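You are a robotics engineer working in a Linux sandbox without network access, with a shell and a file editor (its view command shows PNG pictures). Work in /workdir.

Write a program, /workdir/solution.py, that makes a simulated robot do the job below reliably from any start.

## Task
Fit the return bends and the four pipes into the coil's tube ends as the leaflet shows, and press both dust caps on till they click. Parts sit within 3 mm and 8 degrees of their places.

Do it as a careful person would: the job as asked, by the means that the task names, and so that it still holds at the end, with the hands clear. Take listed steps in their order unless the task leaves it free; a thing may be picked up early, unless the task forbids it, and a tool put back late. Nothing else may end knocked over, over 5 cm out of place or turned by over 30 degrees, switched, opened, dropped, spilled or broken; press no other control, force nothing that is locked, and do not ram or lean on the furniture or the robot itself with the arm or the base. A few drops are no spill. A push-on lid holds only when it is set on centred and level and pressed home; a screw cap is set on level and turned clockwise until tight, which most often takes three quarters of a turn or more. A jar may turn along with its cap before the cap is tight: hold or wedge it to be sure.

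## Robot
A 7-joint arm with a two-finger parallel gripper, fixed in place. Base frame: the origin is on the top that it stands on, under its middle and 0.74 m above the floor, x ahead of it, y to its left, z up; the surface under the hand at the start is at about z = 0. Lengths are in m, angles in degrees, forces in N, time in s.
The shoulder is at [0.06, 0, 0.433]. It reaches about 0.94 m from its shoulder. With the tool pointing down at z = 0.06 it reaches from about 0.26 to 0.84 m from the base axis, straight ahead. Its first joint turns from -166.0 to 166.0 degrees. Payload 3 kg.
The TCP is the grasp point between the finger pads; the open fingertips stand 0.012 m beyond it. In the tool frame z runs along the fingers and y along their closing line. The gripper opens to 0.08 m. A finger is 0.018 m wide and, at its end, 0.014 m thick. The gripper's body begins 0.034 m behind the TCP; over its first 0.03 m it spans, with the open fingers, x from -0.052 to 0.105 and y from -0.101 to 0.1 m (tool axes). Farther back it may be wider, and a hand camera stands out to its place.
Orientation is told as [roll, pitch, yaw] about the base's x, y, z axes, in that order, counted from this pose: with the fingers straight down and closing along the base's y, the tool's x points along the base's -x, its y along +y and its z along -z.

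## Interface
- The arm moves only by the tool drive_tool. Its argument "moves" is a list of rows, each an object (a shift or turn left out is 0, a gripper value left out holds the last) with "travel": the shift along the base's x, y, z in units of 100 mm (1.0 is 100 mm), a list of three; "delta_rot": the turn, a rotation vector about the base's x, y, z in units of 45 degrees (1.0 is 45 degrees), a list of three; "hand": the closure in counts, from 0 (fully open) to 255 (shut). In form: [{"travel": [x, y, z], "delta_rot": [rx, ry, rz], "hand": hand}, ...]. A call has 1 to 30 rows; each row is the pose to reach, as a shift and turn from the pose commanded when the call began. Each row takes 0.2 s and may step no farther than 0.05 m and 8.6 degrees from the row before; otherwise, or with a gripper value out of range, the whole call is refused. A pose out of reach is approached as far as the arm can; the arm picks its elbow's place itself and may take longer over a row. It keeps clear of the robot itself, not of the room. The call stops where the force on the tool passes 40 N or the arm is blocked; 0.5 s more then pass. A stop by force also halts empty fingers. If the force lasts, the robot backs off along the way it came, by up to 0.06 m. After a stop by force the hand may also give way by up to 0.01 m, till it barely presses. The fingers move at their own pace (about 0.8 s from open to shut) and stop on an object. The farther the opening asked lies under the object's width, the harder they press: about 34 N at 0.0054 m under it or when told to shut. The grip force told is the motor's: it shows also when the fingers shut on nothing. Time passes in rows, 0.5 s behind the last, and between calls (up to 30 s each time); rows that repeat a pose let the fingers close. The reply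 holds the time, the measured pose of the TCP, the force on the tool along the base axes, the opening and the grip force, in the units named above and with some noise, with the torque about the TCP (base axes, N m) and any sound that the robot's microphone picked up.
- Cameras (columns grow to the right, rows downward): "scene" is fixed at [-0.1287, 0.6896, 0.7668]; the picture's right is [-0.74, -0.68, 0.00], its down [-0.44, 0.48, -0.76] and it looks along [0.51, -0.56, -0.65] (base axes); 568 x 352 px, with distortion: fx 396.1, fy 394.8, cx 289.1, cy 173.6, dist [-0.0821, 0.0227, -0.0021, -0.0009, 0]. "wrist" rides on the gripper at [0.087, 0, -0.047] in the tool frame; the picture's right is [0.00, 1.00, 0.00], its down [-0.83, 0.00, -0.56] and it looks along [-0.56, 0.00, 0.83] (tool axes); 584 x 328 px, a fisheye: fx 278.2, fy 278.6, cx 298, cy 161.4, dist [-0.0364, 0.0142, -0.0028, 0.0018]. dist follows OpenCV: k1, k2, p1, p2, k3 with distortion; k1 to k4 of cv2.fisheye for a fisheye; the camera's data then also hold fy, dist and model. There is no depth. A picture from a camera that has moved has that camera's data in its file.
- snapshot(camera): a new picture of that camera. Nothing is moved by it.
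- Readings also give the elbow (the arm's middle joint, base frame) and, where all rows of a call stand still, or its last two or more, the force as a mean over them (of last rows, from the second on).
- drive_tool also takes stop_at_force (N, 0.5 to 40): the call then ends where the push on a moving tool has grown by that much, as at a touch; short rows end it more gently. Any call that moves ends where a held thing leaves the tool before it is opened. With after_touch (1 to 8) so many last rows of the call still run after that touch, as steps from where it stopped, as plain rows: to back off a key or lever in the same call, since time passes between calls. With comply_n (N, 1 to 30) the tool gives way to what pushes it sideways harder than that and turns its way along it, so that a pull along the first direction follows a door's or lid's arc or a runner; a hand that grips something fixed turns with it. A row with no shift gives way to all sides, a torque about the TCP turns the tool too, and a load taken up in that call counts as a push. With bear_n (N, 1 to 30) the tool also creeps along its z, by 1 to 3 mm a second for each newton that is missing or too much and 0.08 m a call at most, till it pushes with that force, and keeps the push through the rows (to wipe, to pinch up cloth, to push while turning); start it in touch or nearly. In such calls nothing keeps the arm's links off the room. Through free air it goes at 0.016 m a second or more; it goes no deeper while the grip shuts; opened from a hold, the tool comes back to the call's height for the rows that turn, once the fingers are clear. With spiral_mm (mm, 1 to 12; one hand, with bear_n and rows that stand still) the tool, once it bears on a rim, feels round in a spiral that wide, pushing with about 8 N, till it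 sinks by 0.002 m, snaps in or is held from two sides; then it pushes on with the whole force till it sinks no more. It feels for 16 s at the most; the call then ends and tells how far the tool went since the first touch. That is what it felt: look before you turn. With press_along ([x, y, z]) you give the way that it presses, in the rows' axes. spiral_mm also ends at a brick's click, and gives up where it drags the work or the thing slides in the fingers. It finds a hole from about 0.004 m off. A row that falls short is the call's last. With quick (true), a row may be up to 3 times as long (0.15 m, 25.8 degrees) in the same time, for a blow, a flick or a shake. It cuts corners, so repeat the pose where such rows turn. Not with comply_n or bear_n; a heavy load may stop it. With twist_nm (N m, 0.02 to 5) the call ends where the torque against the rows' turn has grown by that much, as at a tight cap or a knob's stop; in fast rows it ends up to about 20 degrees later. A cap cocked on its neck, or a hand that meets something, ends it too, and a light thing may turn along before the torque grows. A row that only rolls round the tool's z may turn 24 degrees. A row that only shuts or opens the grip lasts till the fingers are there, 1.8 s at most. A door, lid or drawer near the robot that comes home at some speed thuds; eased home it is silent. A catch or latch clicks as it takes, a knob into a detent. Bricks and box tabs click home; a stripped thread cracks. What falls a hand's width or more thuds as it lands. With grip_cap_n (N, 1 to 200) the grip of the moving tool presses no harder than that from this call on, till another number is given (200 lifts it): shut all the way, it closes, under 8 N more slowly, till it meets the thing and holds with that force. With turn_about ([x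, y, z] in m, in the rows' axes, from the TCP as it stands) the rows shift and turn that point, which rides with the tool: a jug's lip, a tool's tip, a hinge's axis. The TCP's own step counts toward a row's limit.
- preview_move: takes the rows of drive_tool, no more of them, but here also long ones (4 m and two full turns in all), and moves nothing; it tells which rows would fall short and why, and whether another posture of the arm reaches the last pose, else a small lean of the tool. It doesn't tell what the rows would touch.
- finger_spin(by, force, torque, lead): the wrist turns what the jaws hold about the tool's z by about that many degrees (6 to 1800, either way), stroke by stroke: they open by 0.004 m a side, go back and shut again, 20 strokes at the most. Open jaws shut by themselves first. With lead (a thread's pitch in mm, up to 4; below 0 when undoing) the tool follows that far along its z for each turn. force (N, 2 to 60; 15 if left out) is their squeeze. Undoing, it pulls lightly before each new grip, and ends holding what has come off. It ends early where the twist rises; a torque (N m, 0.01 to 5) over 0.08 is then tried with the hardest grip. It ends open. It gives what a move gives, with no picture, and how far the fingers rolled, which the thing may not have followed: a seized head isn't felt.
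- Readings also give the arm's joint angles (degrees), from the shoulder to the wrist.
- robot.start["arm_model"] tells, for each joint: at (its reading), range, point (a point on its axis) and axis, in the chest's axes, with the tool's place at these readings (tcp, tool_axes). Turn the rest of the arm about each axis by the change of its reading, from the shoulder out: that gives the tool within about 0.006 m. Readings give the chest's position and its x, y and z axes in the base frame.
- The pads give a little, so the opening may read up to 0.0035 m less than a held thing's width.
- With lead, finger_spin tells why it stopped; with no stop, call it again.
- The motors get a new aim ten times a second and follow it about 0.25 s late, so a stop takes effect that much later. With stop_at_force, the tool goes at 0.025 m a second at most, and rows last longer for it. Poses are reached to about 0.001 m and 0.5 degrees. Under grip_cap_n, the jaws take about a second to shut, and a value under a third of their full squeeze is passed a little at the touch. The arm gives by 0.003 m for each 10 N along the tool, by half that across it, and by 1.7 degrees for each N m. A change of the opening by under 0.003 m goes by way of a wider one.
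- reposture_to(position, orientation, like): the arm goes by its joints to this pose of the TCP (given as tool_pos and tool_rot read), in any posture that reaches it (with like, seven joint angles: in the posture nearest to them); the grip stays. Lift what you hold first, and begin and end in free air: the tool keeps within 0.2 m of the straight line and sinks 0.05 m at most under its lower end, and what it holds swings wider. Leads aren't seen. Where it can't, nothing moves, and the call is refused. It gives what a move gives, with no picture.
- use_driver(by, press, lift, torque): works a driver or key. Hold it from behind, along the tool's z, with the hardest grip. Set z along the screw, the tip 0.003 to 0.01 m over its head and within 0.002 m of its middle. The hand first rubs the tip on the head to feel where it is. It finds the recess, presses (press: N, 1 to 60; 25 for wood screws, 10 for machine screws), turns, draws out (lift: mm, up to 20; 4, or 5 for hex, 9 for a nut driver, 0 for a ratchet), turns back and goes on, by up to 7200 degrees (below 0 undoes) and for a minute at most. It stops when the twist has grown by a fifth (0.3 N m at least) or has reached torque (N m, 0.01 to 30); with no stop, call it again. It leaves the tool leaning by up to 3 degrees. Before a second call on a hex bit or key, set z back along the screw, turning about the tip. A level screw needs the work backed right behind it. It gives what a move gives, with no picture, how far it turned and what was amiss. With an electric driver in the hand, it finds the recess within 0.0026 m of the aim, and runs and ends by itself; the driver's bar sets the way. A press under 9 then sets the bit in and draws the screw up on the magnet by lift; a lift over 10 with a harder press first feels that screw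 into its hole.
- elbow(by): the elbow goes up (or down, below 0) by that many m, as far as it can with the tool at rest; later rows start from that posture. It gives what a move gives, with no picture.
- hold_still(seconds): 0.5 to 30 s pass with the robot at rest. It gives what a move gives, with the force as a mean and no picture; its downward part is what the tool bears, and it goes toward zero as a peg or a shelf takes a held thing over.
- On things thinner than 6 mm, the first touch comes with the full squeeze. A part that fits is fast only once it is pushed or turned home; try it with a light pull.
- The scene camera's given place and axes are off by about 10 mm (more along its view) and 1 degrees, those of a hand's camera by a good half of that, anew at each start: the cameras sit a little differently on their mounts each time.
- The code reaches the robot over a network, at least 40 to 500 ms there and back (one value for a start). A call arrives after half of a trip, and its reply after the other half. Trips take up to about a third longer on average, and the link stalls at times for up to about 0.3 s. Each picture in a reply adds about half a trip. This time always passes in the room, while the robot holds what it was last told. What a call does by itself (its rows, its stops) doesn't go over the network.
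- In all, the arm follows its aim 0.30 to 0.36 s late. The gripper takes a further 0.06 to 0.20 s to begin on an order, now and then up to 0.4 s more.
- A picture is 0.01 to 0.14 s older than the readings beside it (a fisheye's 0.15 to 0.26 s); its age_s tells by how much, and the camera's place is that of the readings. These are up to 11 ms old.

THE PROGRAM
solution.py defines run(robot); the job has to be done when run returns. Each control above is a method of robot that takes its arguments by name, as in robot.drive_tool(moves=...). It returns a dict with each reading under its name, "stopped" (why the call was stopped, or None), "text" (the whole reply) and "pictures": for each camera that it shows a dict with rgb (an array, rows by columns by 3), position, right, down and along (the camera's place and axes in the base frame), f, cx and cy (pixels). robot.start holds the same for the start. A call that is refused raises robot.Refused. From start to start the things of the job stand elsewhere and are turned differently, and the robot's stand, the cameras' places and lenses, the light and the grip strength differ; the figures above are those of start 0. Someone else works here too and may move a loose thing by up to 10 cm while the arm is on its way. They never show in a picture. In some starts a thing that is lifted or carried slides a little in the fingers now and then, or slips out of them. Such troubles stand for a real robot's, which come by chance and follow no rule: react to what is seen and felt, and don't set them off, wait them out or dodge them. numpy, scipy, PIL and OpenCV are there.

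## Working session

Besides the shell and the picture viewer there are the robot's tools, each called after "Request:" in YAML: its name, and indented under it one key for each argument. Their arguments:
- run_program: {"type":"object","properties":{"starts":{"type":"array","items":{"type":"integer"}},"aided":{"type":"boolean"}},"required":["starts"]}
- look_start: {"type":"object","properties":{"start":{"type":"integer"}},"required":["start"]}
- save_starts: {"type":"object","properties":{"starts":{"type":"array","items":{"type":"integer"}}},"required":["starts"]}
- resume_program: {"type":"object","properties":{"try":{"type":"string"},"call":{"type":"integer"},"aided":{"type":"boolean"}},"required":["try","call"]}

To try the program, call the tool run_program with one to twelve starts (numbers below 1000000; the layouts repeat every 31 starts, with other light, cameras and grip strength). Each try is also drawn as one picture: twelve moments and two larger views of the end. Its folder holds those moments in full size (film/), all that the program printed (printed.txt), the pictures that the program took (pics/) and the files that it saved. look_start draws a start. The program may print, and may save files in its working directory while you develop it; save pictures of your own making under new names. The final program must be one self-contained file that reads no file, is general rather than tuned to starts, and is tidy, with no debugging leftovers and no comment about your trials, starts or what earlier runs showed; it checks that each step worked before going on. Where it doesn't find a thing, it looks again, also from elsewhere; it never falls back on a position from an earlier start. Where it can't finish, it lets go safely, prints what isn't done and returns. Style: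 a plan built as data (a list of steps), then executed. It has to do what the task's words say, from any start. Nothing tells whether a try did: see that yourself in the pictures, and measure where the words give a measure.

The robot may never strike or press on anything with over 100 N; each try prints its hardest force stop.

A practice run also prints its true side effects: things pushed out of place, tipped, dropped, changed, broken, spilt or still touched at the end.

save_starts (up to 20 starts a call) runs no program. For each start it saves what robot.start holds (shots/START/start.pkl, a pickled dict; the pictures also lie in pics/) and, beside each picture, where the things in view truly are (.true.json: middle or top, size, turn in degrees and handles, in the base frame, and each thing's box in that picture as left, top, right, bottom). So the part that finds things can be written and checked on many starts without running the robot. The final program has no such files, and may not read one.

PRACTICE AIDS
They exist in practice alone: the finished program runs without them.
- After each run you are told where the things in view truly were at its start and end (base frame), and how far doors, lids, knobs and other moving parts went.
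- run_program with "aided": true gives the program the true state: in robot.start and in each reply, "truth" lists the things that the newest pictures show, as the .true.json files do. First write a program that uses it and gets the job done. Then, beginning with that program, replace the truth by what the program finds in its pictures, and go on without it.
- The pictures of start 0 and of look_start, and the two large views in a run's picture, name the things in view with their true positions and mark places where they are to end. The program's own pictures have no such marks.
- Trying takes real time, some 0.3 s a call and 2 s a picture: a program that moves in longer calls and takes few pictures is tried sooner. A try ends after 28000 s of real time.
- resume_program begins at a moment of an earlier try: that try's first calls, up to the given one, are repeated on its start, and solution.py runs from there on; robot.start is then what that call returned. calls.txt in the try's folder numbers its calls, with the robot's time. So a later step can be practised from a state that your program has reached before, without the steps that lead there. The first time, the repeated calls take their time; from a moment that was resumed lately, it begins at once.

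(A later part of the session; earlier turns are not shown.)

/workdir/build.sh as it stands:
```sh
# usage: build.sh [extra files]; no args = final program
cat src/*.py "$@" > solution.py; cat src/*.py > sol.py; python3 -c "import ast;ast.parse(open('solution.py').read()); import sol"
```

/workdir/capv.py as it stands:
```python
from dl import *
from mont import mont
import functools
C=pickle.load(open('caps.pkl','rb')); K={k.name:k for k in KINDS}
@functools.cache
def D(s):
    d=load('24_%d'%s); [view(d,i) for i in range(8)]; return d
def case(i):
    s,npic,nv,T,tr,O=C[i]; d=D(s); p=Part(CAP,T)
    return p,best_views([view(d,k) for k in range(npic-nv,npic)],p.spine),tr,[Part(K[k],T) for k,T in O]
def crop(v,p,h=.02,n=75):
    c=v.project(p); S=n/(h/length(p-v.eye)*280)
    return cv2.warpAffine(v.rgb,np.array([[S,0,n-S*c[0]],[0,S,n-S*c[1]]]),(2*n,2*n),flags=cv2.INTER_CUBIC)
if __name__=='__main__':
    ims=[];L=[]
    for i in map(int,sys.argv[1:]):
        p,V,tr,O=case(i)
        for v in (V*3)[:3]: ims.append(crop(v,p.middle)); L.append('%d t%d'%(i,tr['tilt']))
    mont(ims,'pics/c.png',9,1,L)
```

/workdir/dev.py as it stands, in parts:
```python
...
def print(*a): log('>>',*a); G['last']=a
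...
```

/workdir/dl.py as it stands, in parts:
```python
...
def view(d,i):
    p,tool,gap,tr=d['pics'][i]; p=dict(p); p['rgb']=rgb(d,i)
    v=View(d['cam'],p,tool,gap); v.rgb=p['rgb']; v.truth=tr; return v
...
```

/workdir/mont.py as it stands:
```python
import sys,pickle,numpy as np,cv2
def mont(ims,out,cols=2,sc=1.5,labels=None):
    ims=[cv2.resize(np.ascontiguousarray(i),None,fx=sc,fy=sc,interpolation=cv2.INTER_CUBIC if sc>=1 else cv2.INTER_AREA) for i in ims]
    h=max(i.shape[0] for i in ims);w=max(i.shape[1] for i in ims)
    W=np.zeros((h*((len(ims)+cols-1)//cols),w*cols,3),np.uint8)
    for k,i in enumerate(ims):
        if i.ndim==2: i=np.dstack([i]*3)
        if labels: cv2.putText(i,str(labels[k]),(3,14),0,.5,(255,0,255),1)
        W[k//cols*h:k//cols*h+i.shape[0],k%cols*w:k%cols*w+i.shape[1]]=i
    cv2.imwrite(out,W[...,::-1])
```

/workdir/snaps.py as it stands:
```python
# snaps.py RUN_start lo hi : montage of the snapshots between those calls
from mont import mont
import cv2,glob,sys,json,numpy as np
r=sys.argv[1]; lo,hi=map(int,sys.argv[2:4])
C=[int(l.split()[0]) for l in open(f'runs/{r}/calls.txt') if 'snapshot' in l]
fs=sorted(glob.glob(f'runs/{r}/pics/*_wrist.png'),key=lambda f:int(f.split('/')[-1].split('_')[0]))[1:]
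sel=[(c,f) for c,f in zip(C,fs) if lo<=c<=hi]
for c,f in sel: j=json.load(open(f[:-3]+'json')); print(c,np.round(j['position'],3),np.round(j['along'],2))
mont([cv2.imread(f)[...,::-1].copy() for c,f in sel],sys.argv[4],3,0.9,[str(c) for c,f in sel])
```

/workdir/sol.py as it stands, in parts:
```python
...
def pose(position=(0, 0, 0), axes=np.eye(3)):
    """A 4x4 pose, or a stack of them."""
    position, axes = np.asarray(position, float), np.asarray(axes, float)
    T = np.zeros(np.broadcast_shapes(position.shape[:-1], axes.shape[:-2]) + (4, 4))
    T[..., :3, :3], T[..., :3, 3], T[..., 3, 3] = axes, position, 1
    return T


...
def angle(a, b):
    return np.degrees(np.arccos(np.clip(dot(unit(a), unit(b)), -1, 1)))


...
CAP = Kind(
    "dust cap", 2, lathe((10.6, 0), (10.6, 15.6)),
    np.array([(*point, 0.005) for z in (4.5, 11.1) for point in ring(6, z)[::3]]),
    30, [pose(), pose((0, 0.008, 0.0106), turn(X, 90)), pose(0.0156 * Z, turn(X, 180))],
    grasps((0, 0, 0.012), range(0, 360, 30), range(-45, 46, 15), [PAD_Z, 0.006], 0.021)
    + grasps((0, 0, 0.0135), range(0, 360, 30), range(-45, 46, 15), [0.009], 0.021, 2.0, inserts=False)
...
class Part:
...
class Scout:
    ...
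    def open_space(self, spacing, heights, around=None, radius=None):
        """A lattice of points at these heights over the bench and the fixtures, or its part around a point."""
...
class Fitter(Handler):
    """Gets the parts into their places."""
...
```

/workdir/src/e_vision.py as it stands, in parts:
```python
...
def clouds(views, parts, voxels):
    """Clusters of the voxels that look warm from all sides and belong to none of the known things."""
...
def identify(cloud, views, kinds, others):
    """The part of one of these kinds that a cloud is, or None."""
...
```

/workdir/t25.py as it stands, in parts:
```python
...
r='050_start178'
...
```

```bash
cd /workdir; cat > t26.py <<'EOF'
from capv import *
new=sol.lookalikes; out=[]
for i,(s,npic,nv,T,tr,O) in enumerate(C):
    d=D(s); f=Fitter.__new__(Fitter); f.camera=d['cam']; f.capped=[]; V=[view(d,k) for k in range(npic-nv,npic)]; r=[int(tr['tilt'])]
    for sol.lookalikes in (lambda k,T:[T] if k is CAP else new(k,T),new):
        f.parts=[Part(K[k],U,None) for k,U in O]; n=len(f.parts)
        cl=clouds(V,f.parts,f.open_space(.004,np.arange(.004,.07,.004),T[:3,3],.04))
        p=cl and identify(cl[0],V,[CAP],f.parts); r.append(int(angle(p.pose[:3,2],Z)+.5) if p else None)
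    out.append(tuple(r))
print(out)
EOF
time python3 t26.py; python3 t25.py 2>&1| sed -n 2p | tr ')' '\n' | grep cap
```

```text
[(0, 0, 0), (0, 0, 0), (0, 0, 0), (180, 180, 180), (180, 180, 180), (180, 180, 180), (180, 180, 180), (180, 180, 180), (180, 180, 180), (180, 180, 180), (180, 180, 180), (180, 180, 180), (180, 180, 180), (0, 0, 0), (0, 0, 0), (0, 0, 0), (0, 0, 0), (0, 0, 0), (90, 90, 90), (180, 180, 180), (180, 180, 180), (180, 180, 180), (180, 180, 180), (180, 180, 180), (180, 180, 180), (180, 180, 180), (180, 180, 180), (180, 180, 180), (0, 0, 0), (0, 0, 0), (0, 0, 0), (0, 0, 0), (90, 90, 90), (180, 180, 180), (180, 180, 180), (180, 180, 180), (180, 180, 180), (180, 180, 180), (180, 180, 180), (180, 180, 180), (180, 180, 180), (0, 0, 0), (0, 0, 0), (0, 0, 0), (0, 0, 0), (0, 0, 0), (0, 0, 0), (0, 0, 0), (0, 0, 0), (0, 0, 0), (0, 0, 0), (0, 0, 0), (0, 0, 0), (0, 0, 0), (0, 24, 0), (0, 0, 0), (0, 0, 0), (0, 0, 0), (0, 0, 0), (0, 0, 0), (0, 0, 0), (0, 0, 0), (90, 90, 90), (90, 90, 90), (90, 90, 90), (90, 90, 90), (90, 90, 90), (90, 90, 90), (0, 0, 0), (0, 0, 0), (0, 0, 0), (0, 0, 0), (0, 0, 0), (0, 0, 0), (0, 0, 0), (0, 0, 0), (0, 0, 0), (0, 0, 0), (0, 0, 0), (0, 0, 0), (0, 0, 0), (0, 0, 0), (0, 0, 0), (0, 0, 0), (0, 0, 0), (0, 58, 0), (0, 0, 0), (0, 0, 0), (0, 0, 0), (0, 87, 0), (0, 0, 0), (0, 0, 0), (0, 0, 0), (0, 65, 0), (0, 0, 0), (0, 0, 0), (0, 0, 0), (0, 93, 0), (0, 0, 0), (0, 0, 0), (0, 0, 0), (0, 0, 0), (0, 0, 0), (0, 0, 0), (0, 0, 0), (0, 0, 0), (0, 0, 0), (0, 0, 0), (0, 0, 0), (0, 0, 0), (0, 0, 0), (0, 0, 0), (0, 0, 0), (0, 0, 0), (0, 0, 0), (0, 0, 0), (0, 0, 0), (0, 0, 0), (0, 0, 0), (0, 0, 0), (0, 0, 0), (0, 0, 0), (0, 0, 0), (0, 0, 0), (0, 0, 0), (0, 0, 0), (0, 0, 0), (0, 0, 0), (0, 0, 0), (0, 0, 0), (0, 0, 0), (0, 0, 0), (0, 0, 0), (0, 0, 0), (0, 88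, 0), (0, 0, 0), (0, 0, 0), (0, 0, 0), (0, 0, 0), (0, 0, 0), (0, 0, 0), (0, 0, 0), (0, 0, 0), (0, 0, 0), (0, 0, 0), (0, 0, 0), (0, 0, 0), (0, 0, 0), (0, 0, 0), (0, 88, 0), (0, 0, 0), (0, 0, 0), (0, 96, 0), (0, 90, 0), (0, 0, 0), (0, 0, 0), (0, 0, 0), (0, 0, 0), (0, 0, 0), (0, 0, 0), (0, 0, 0), (0, 0, 0), (0, 0, 0), (0, 0, 0), (0, 0, 0), (0, 0, 0), (0, 0, 0), (0, 0, 0), (0, 0, 0), (0, 0, 0), (0, 0, 0), (0, 0, 0), (0, 0, 0), (0, 0, 0), (0, 0, 0), (0, 0, 0), (0, 0, 0), (0, 0, 0), (0, 0, 0), (0, 0, 0), (0, 0, 0), (0, 0, 0), (0, 0, 0), (0, 0, 0), (0, 0, 0), (0, 0, 0), (0, 0, 0), (0, 0, 0), (0, 0, 0), (0, 0, 0), (0, 0, 0), (0, 0, 0), (0, None, None), (0, 0, 0)]
, (' cap', [-0.11, 0.063, 0.008], 0
, (' cap', [-0.016, -0.419, 0.008], 0
real	1m29.232s
user	2m6.286s
sys	0m1.178s
```

View /workdir/runs/050_start170/film.png

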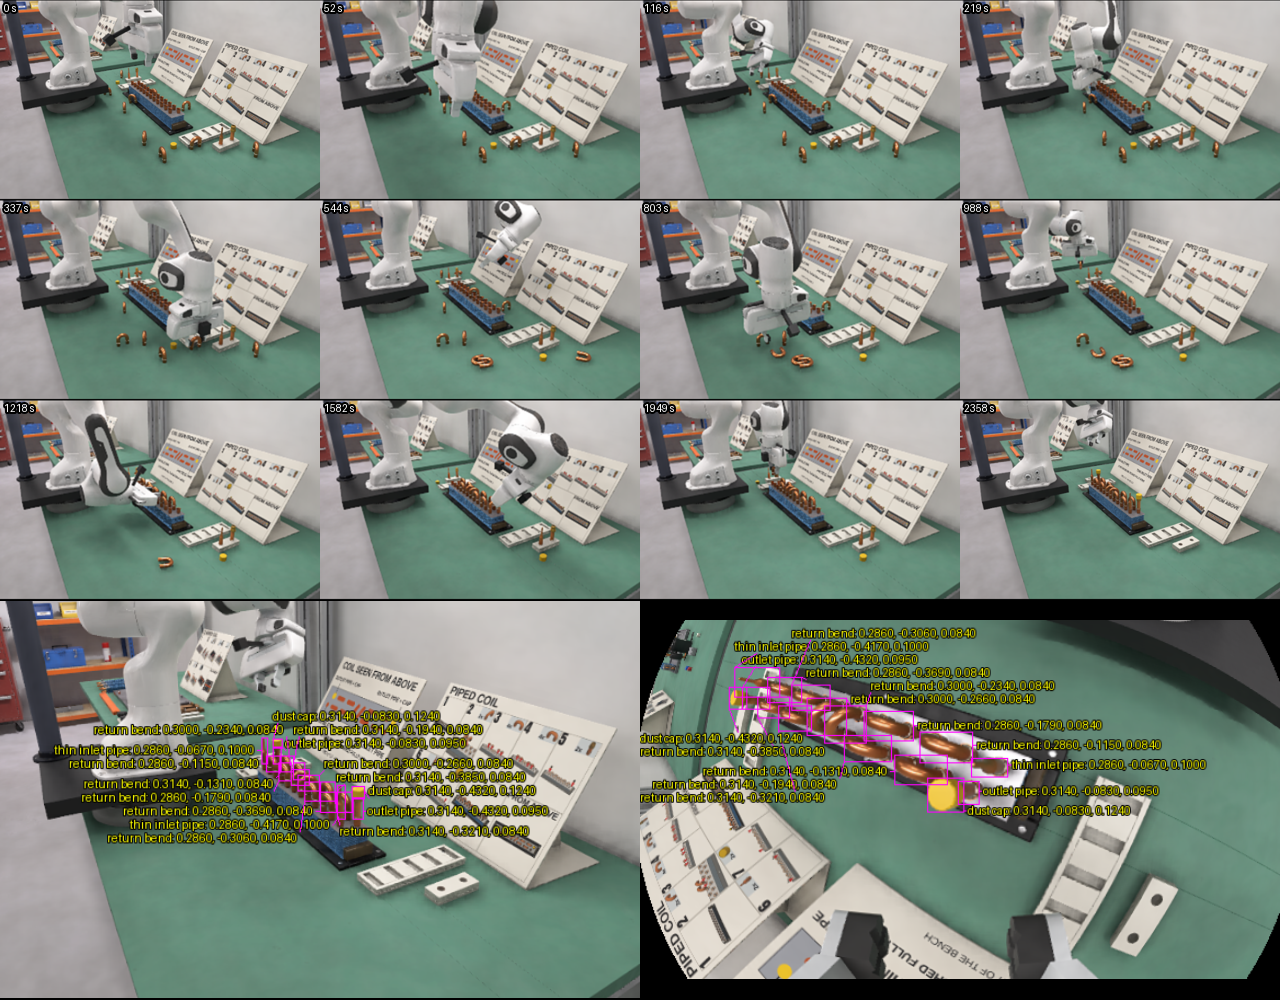

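```bash
cd /workdir; sed -n 224,250p runs/050_start170/calls.txt | tr '\n' ';'; python3 snaps.py 050_start170 222 262 pics/m1.png; cat > dev_x.py <<'EOF'

def run(robot):
    print(robot.start['text'][:900])
EOF
sh build.sh dev_x.py
```

```text
224 387.1 s snapshot;225 415.8 s reposture_to;226 418.0 s reposture_to;227 418.1 s preview_move;228 419.6 s drive_tool;229 419.7 s snapshot;230 422.9 s drive_tool;231 424.1 s drive_tool;232 425.2 s drive_tool;233 428.2 s drive_tool;234 429.3 s drive_tool;235 430.5 s drive_tool;236 431.8 s drive_tool;237 435.9 s drive_tool;238 437.8 s reposture_to;239 439.4 s reposture_to;240 440.6 s reposture_to;241 441.9 s reposture_to;242 443.1 s reposture_to;243 444.4 s reposture_to;244 445.5 s reposture_to;245 447.2 s drive_tool;246 450.0 s reposture_to;247 451.1 s hold_still;248 451.1 s snapshot;249 454.5 s reposture_to;250 455.5 s hold_still;224 [ 0.403 -0.694  0.176] [-0.09 -0.28 -0.96]
229 [ 0.399 -0.671  0.121] [ 0.74 -0.17 -0.65]
248 [ 0.081 -0.336  0.276] [ 0.29 -0.32 -0.9 ]
251 [ 0.241 -0.635  0.252] [-0.19  0.52 -0.84]
255 [ 0.332 -0.571  0.305] [ 0.15  0.07 -0.99]
259 [ 0.103 -0.444  0.335] [ 0.32  0.22 -0.92]
262 [ 0.238 -0.672  0.294] [-0.26  0.16 -0.95]
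```

View /workdir/pics/m1.png

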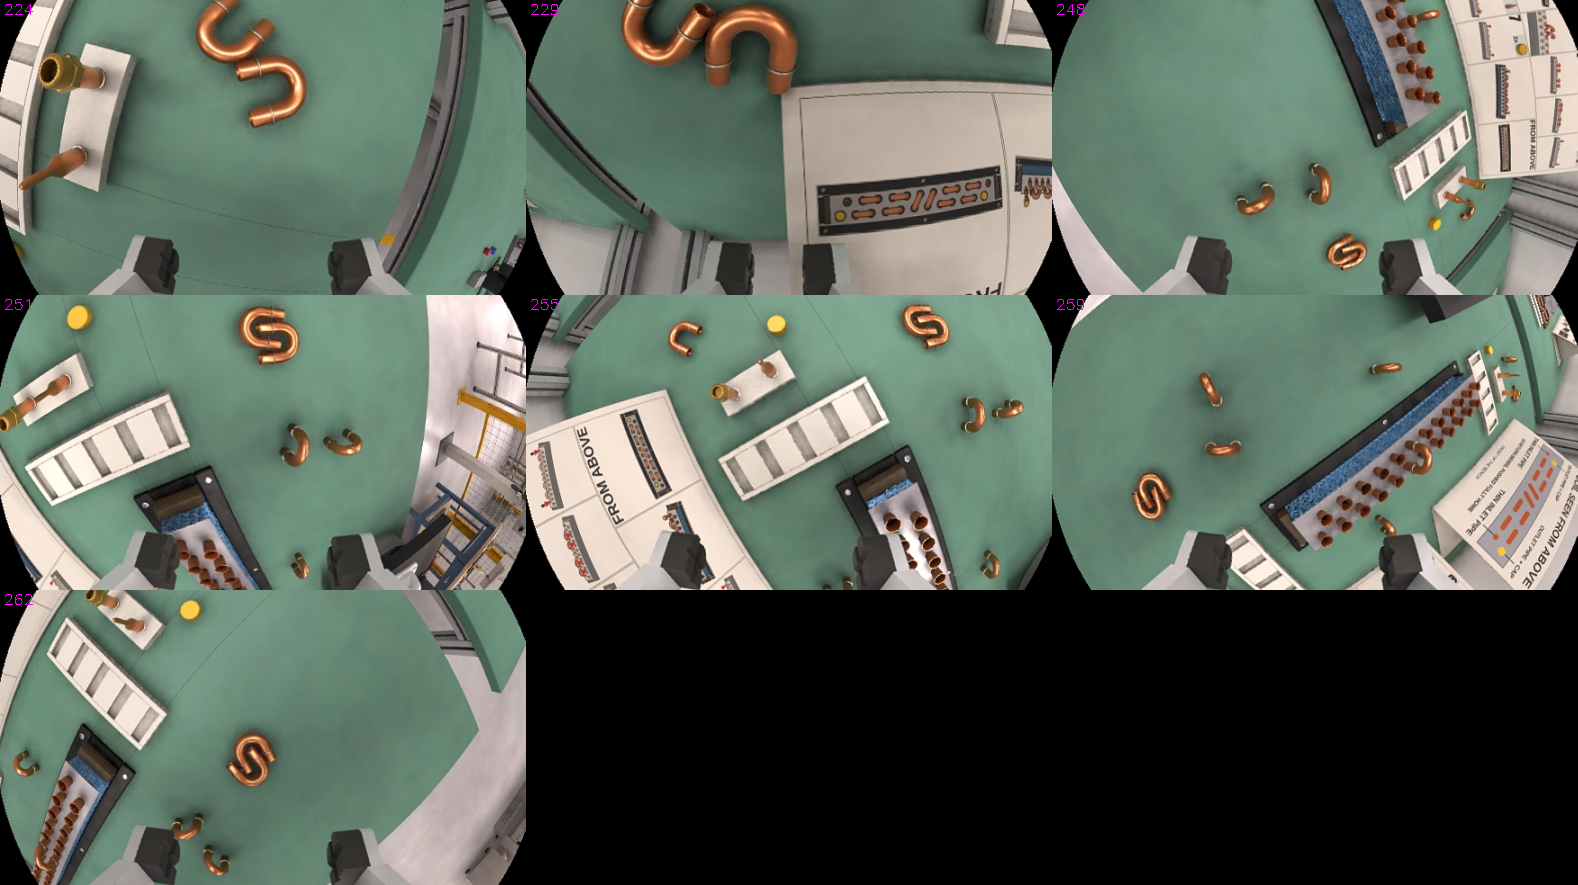

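Request:
resume_program:
  try: "050_start170"
  call: 193

```text
start 170: the program ran to its end; ended at 340 s after 0 calls; force stops 0; side effects: rb bend3 is still touched; picture: runs/051_start170/film.png
truly, at the start (base frame, m): thin inlet pipe middle [0.35, 0.13, 0.044], turned -90.0 degrees; outlet pipe middle [0.4, 0.13, 0.039], turned -90.0 degrees; thin inlet pipe middle [0.35, -0.63, 0.044], turned -90.0 degrees; outlet pipe middle [0.4, -0.63, 0.039], turned -90.0 degrees; return bend middle [0.18, 0.004, 0.022], turned 131.0 degrees; return bend middle [0.418, -0.335, 0.022], turned 178.0 degrees; return bend middle [0.245, -0.157, 0.027], turned -54.0 degrees; return bend middle [0.284, -0.584, 0.022], turned -1.0 degrees; return bend middle [0.366, -0.139, 0.022], turned 99.0 degrees; return bend middle [0.426, -0.711, 0.022], turned -129.0 degrees; return bend middle [0.342, 0.224, 0.022], turned 62.0 degrees; return bend middle [0.152, -0.469, 0.022], turned 59.0 degrees; return bend middle [0.184, -0.211, 0.022], turned 68.0 degrees; return bend middle [0.159, -0.582, 0.022], turned 82.0 degrees; dust cap middle [0.281, 0.132, 0.008], turned -4.0 degrees; dust cap middle [0.222, -0.546, 0.008], turned -101.0 degrees
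truly, at the end (base frame, m): thin inlet pipe middle [0.35, 0.13, 0.044], turned -90.0 degrees; outlet pipe middle [0.4, 0.13, 0.039], turned -90.0 degrees; thin inlet pipe middle [0.35, -0.63, 0.044], turned -90.0 degrees; outlet pipe middle [0.4, -0.63, 0.039], turned -90.0 degrees; return bend middle [0.458, 0.235, 0.006], turned -47.0 degrees; return bend middle [0.083, -0.444, 0.022], turned -2.0 degrees; return bend middle [0.284, -0.584, 0.077], turned -2.0 degrees; return bend middle [0.3, -0.266, 0.084], turned -30.0 degrees; return bend middle [0.426, -0.711, 0.022], turned -129.0 degrees; return bend middle [0.342, 0.224, 0.022], turned 62.0 degrees; return bend middle [0.152, -0.469, 0.022], turned 59.0 degrees; return bend middle [0.184, -0.211, 0.022], turned 68.0 degrees; return bend middle [0.159, -0.582, 0.022], turned 82.0 degrees; dust cap middle [0.281, 0.132, 0.008], turned -4.0 degrees; dust cap middle [0.222, -0.546, 0.008], turned -101.0 degrees; leaflet middle [0.594, -0.49, 0.133], turned -94.0 degrees
time_s: 339.7
tool_pos: [0.2843, -0.5831, 0.086]
tool_rot: [-0.1, 0.1, -91.8]
contact_force: [-0.6, -0.5, -0.3]
torque: [0.01, 0.03, 0.02]
finger_gap: 0.0429
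grasp_force: 42.1
joint angles: [-67.2, 45.9, -1.7, 106.2, 2.6, 28.1, 21.2]
elbow: [0.1674, -0.2626, 0.5966]
joints allow a turn about the tool's z of: [130.0, -270.0]
chest position: [0.0, -0.0001, 0.4329]
chest axes: [[1.0, 0.0, 0.0], [0.0, 1.0, 0.0], [0.0, 0.0, 1.0]]
```

Request:
resume_program:
  try: "050_start170"
  call: 194

```text
start 170: the program ran to its end; ended at 341 s after 0 calls; force stops 0; side effects: rb bend3 is still touched; picture: runs/052_start170/film.png
truly, at the start (base frame, m): thin inlet pipe middle [0.35, 0.13, 0.044], turned -90.0 degrees; outlet pipe middle [0.4, 0.13, 0.039], turned -90.0 degrees; thin inlet pipe middle [0.35, -0.63, 0.044], turned -90.0 degrees; outlet pipe middle [0.4, -0.63, 0.039], turned -90.0 degrees; return bend middle [0.18, 0.004, 0.022], turned 131.0 degrees; return bend middle [0.418, -0.335, 0.022], turned 178.0 degrees; return bend middle [0.245, -0.157, 0.027], turned -54.0 degrees; return bend middle [0.284, -0.584, 0.022], turned -1.0 degrees; return bend middle [0.366, -0.139, 0.022], turned 99.0 degrees; return bend middle [0.426, -0.711, 0.022], turned -129.0 degrees; return bend middle [0.342, 0.224, 0.022], turned 62.0 degrees; return bend middle [0.152, -0.469, 0.022], turned 59.0 degrees; return bend middle [0.184, -0.211, 0.022], turned 68.0 degrees; return bend middle [0.159, -0.582, 0.022], turned 82.0 degrees; dust cap middle [0.281, 0.132, 0.008], turned -4.0 degrees; dust cap middle [0.222, -0.546, 0.008], turned -101.0 degrees
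truly, at the end (base frame, m): thin inlet pipe middle [0.35, 0.13, 0.044], turned -90.0 degrees; outlet pipe middle [0.4, 0.13, 0.039], turned -90.0 degrees; thin inlet pipe middle [0.35, -0.63, 0.044], turned -90.0 degrees; outlet pipe middle [0.4, -0.63, 0.039], turned -90.0 degrees; return bend middle [0.458, 0.235, 0.006], turned -47.0 degrees; return bend middle [0.418, -0.335, 0.022], turned 178.0 degrees; return bend middle [0.083, -0.444, 0.022], turned -2.0 degrees; return bend middle [0.314, -0.53, 0.107], turned -7.0 degrees; return bend middle [0.3, -0.266, 0.084], turned -30.0 degrees; return bend middle [0.426, -0.711, 0.022], turned -129.0 degrees; return bend middle [0.342, 0.224, 0.022], turned 62.0 degrees; return bend middle [0.152, -0.469, 0.022], turned 59.0 degrees; return bend middle [0.184, -0.211, 0.022], turned 68.0 degrees; return bend middle [0.159, -0.582, 0.022], turned 82.0 degrees; dust cap middle [0.281, 0.132, 0.008], turned -4.0 degrees; dust cap middle [0.222, -0.546, 0.008], turned -101.0 degrees
time_s: 341.1
tool_pos: [0.314, -0.5296, 0.1158]
tool_rot: [-0.3, 0.1, -97.1]
contact_force: [-0.6, -0.5, -0.3]
torque: [0.01, 0.03, 0.02]
finger_gap: 0.0429
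grasp_force: 42.1
joint angles: [-60.8, 37.7, -3.3, 116.5, 4.1, 26.2, 30.1]
elbow: [0.1814, -0.2276, 0.6356]
chest position: [0.0, -0.0001, 0.4329]
chest axes: [[1.0, 0.0, 0.0], [0.0, 1.0, 0.0], [0.0, 0.0, 1.0]]
```

```bash
cd /workdir; sed -n 183,198p runs/050_start170/calls.txt | tr '\n' ';'; python3 snaps.py 050_start170 180 205 pics/m1.png
```

```text
183 324.3 s reposture_to;184 325.9 s reposture_to;185 326.0 s preview_move;186 327.1 s drive_tool;187 327.2 s snapshot;188 329.3 s drive_tool;189 330.4 s drive_tool;190 331.6 s drive_tool;191 334.5 s drive_tool;192 336.7 s drive_tool;193 339.7 s drive_tool;194 341.8 s reposture_to;195 343.4 s drive_tool;196 345.1 s reposture_to;197 346.1 s hold_still;198 346.2 s snapshot;182 [ 0.33  -0.21   0.218] [-0.12 -0.22 -0.97]
187 [ 0.286 -0.497  0.135] [-0.02 -0.56 -0.83]
198 [ 0.332 -0.366  0.281] [ 0.09 -0.51 -0.85]
201 [ 0.19  -0.617  0.256] [ 0.3   0.04 -0.95]
204 [ 0.391 -0.463  0.295] [-0.09 -0.37 -0.92]
```

```bash
cd /workdir; python3 snaps.py 050_start170 186 225 pics/m1.png; sed -n 198,226p runs/050_start170/calls.txt | tr '\n' ';'
```

```text
187 [ 0.286 -0.497  0.135] [-0.02 -0.56 -0.83]
198 [ 0.332 -0.366  0.281] [ 0.09 -0.51 -0.85]
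201 [ 0.19  -0.617  0.256] [ 0.3   0.04 -0.95]
204 [ 0.391 -0.463  0.295] [-0.09 -0.37 -0.92]
207 [ 0.133 -0.406  0.279] [ 0.24 -0.34 -0.91]
210 [ 0.203 -0.56   0.312] [ 0.17 -0.2  -0.97]
214 [ 0.432 -0.528  0.34 ] [ 0.11  0.12 -0.99]
217 [ 0.344 -0.815  0.161] [ 0.53  0.52 -0.68]
220 [ 0.427 -0.625  0.166] [ 0.01 -0.59 -0.81]
224 [ 0.403 -0.694  0.176] [-0.09 -0.28 -0.96]
198 346.2 s snapshot;199 348.9 s reposture_to;200 350.0 s hold_still;201 350.0 s snapshot;202 354.0 s reposture_to;203 355.0 s hold_still;204 355.1 s snapshot;205 358.5 s reposture_to;206 359.5 s hold_still;207 359.6 s snapshot;208 362.1 s reposture_to;209 363.1 s hold_still;210 363.2 s snapshot;211 365.8 s reposture_to;212 368.2 s reposture_to;213 369.3 s hold_still;214 369.4 s snapshot;215 374.3 s reposture_to;216 375.4 s hold_still;217 375.4 s snapshot;218 381.4 s reposture_to;219 382.4 s hold_still;220 382.5 s snapshot;221 384.4 s reposture_to;222 386.0 s reposture_to;223 387.1 s hold_still;224 387.1 s snapshot;225 415.8 s reposture_to;226 418.0 s reposture_to;
```

View /workdir/pics/m1.png

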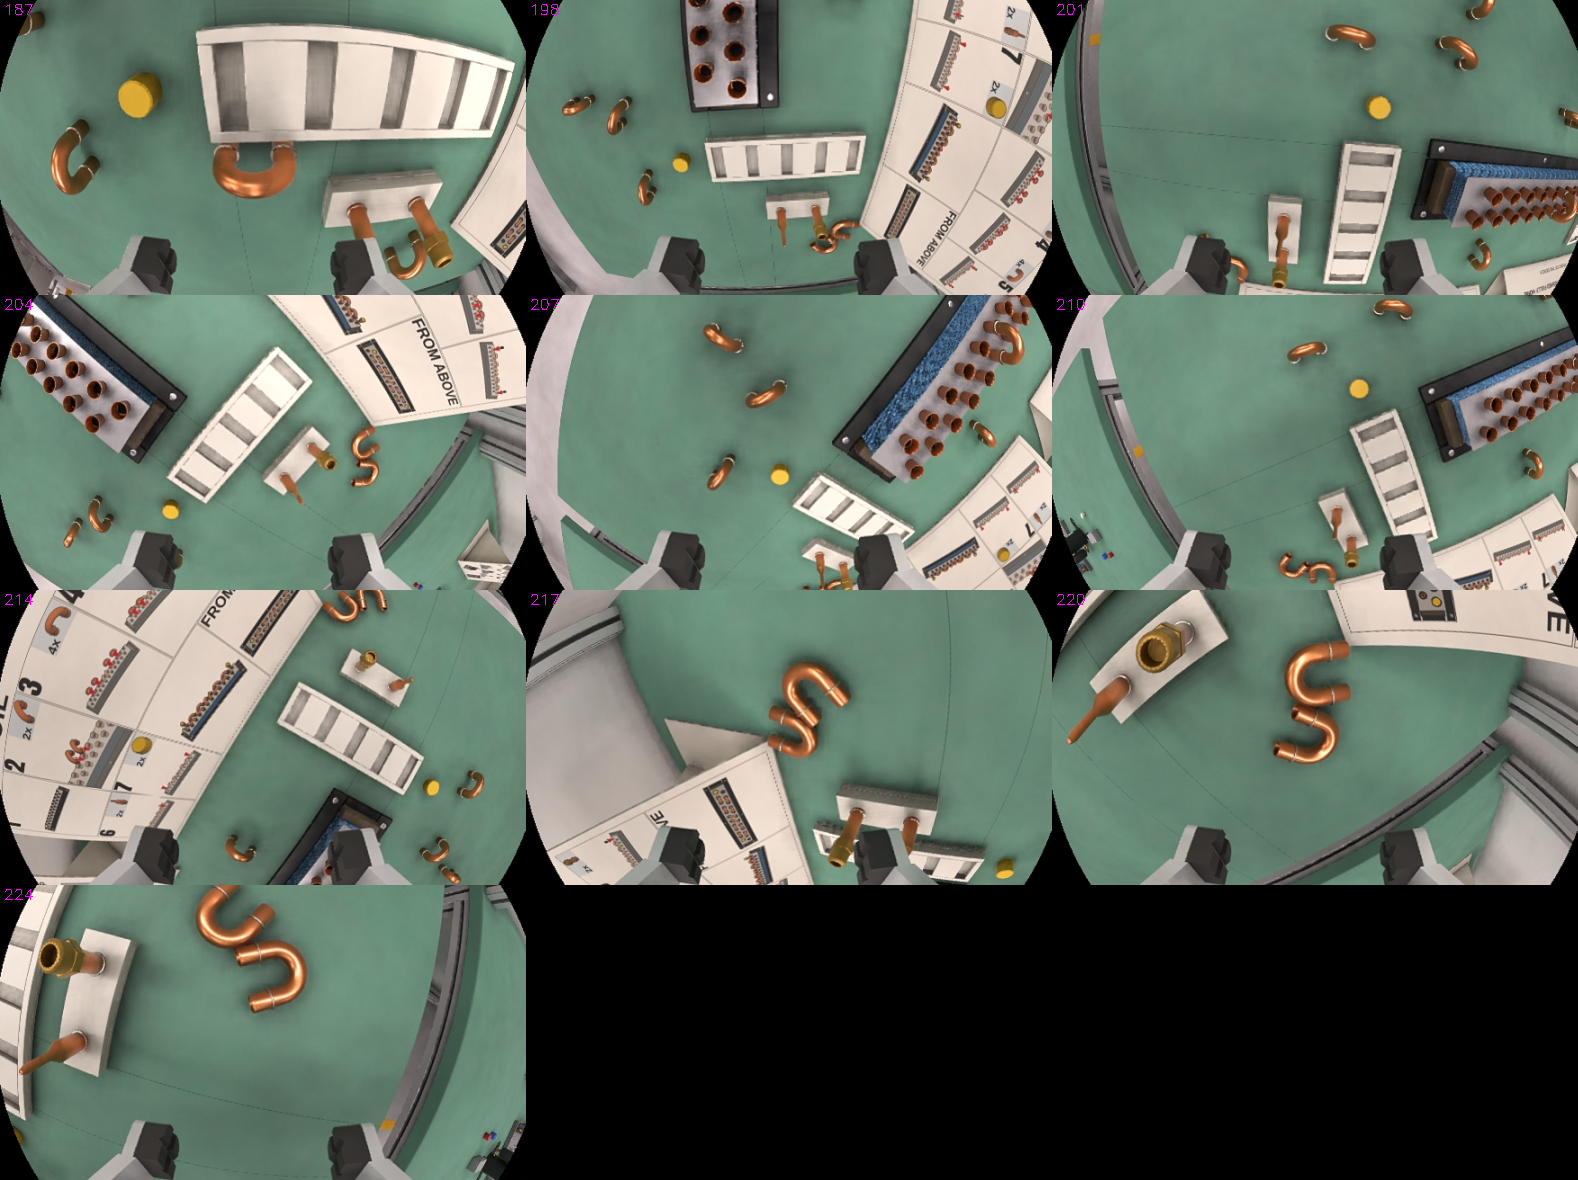

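```bash
cd /workdir && cat build.sh && sh build.sh && md5sum solution.py && wc solution.py && awk 'length>120' solution.py | wc -l; grep -n "open(\|pickle\|truth" solution.py; diff -r src src_049
```

```text
# usage: build.sh [extra files]; no args = final program
cat src/*.py "$@" > solution.py; cat src/*.py > sol.py; python3 -c "import ast;ast.parse(open('solution.py').read()); import sol"
55b1c5696318b62b8de6467c82c7fc89  solution.py
  2003  12551 101555 solution.py
0
diff -r src/e_vision.py src_049/e_vision.py
375,381d374
< def lookalikes(kind, T):
<     """A pose and those easily mistaken for it: a pipe farther along its axis, a cap standing instead of lying."""
<     if kind is CAP:
<         return [T, pose(apply(T, CAP.middle) - CAP.middle)]
<     return [T] + [T @ pose(slide * Z) for slide in either_way(0.007, 0.014) if kind is not BEND]
< 
< 
397,398c390,391
<                 for T in lookalikes(kind, rough):
<                     found = measured(Part(kind, T), views, others)
---
>                 for slide in (0, *either_way(0.007, 0.014)) if kind in (OUTLET, INLET) else (0,):
>                     found = measured(Part(kind, rough @ pose(slide * Z)), views, others)
diff -r src/i_job.py src_049/i_job.py
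226,227d225
<             # A part that is out of reach may be a false sighting that stands in for the real one.
<             self.parts = [part for part in self.parts if part.place or part.in_stand or part.kind is not place.kind]
```

```bash
cd /workdir && cp -r src src_053 && cp solution.py solution_053.py
```

```text
(no output)
```

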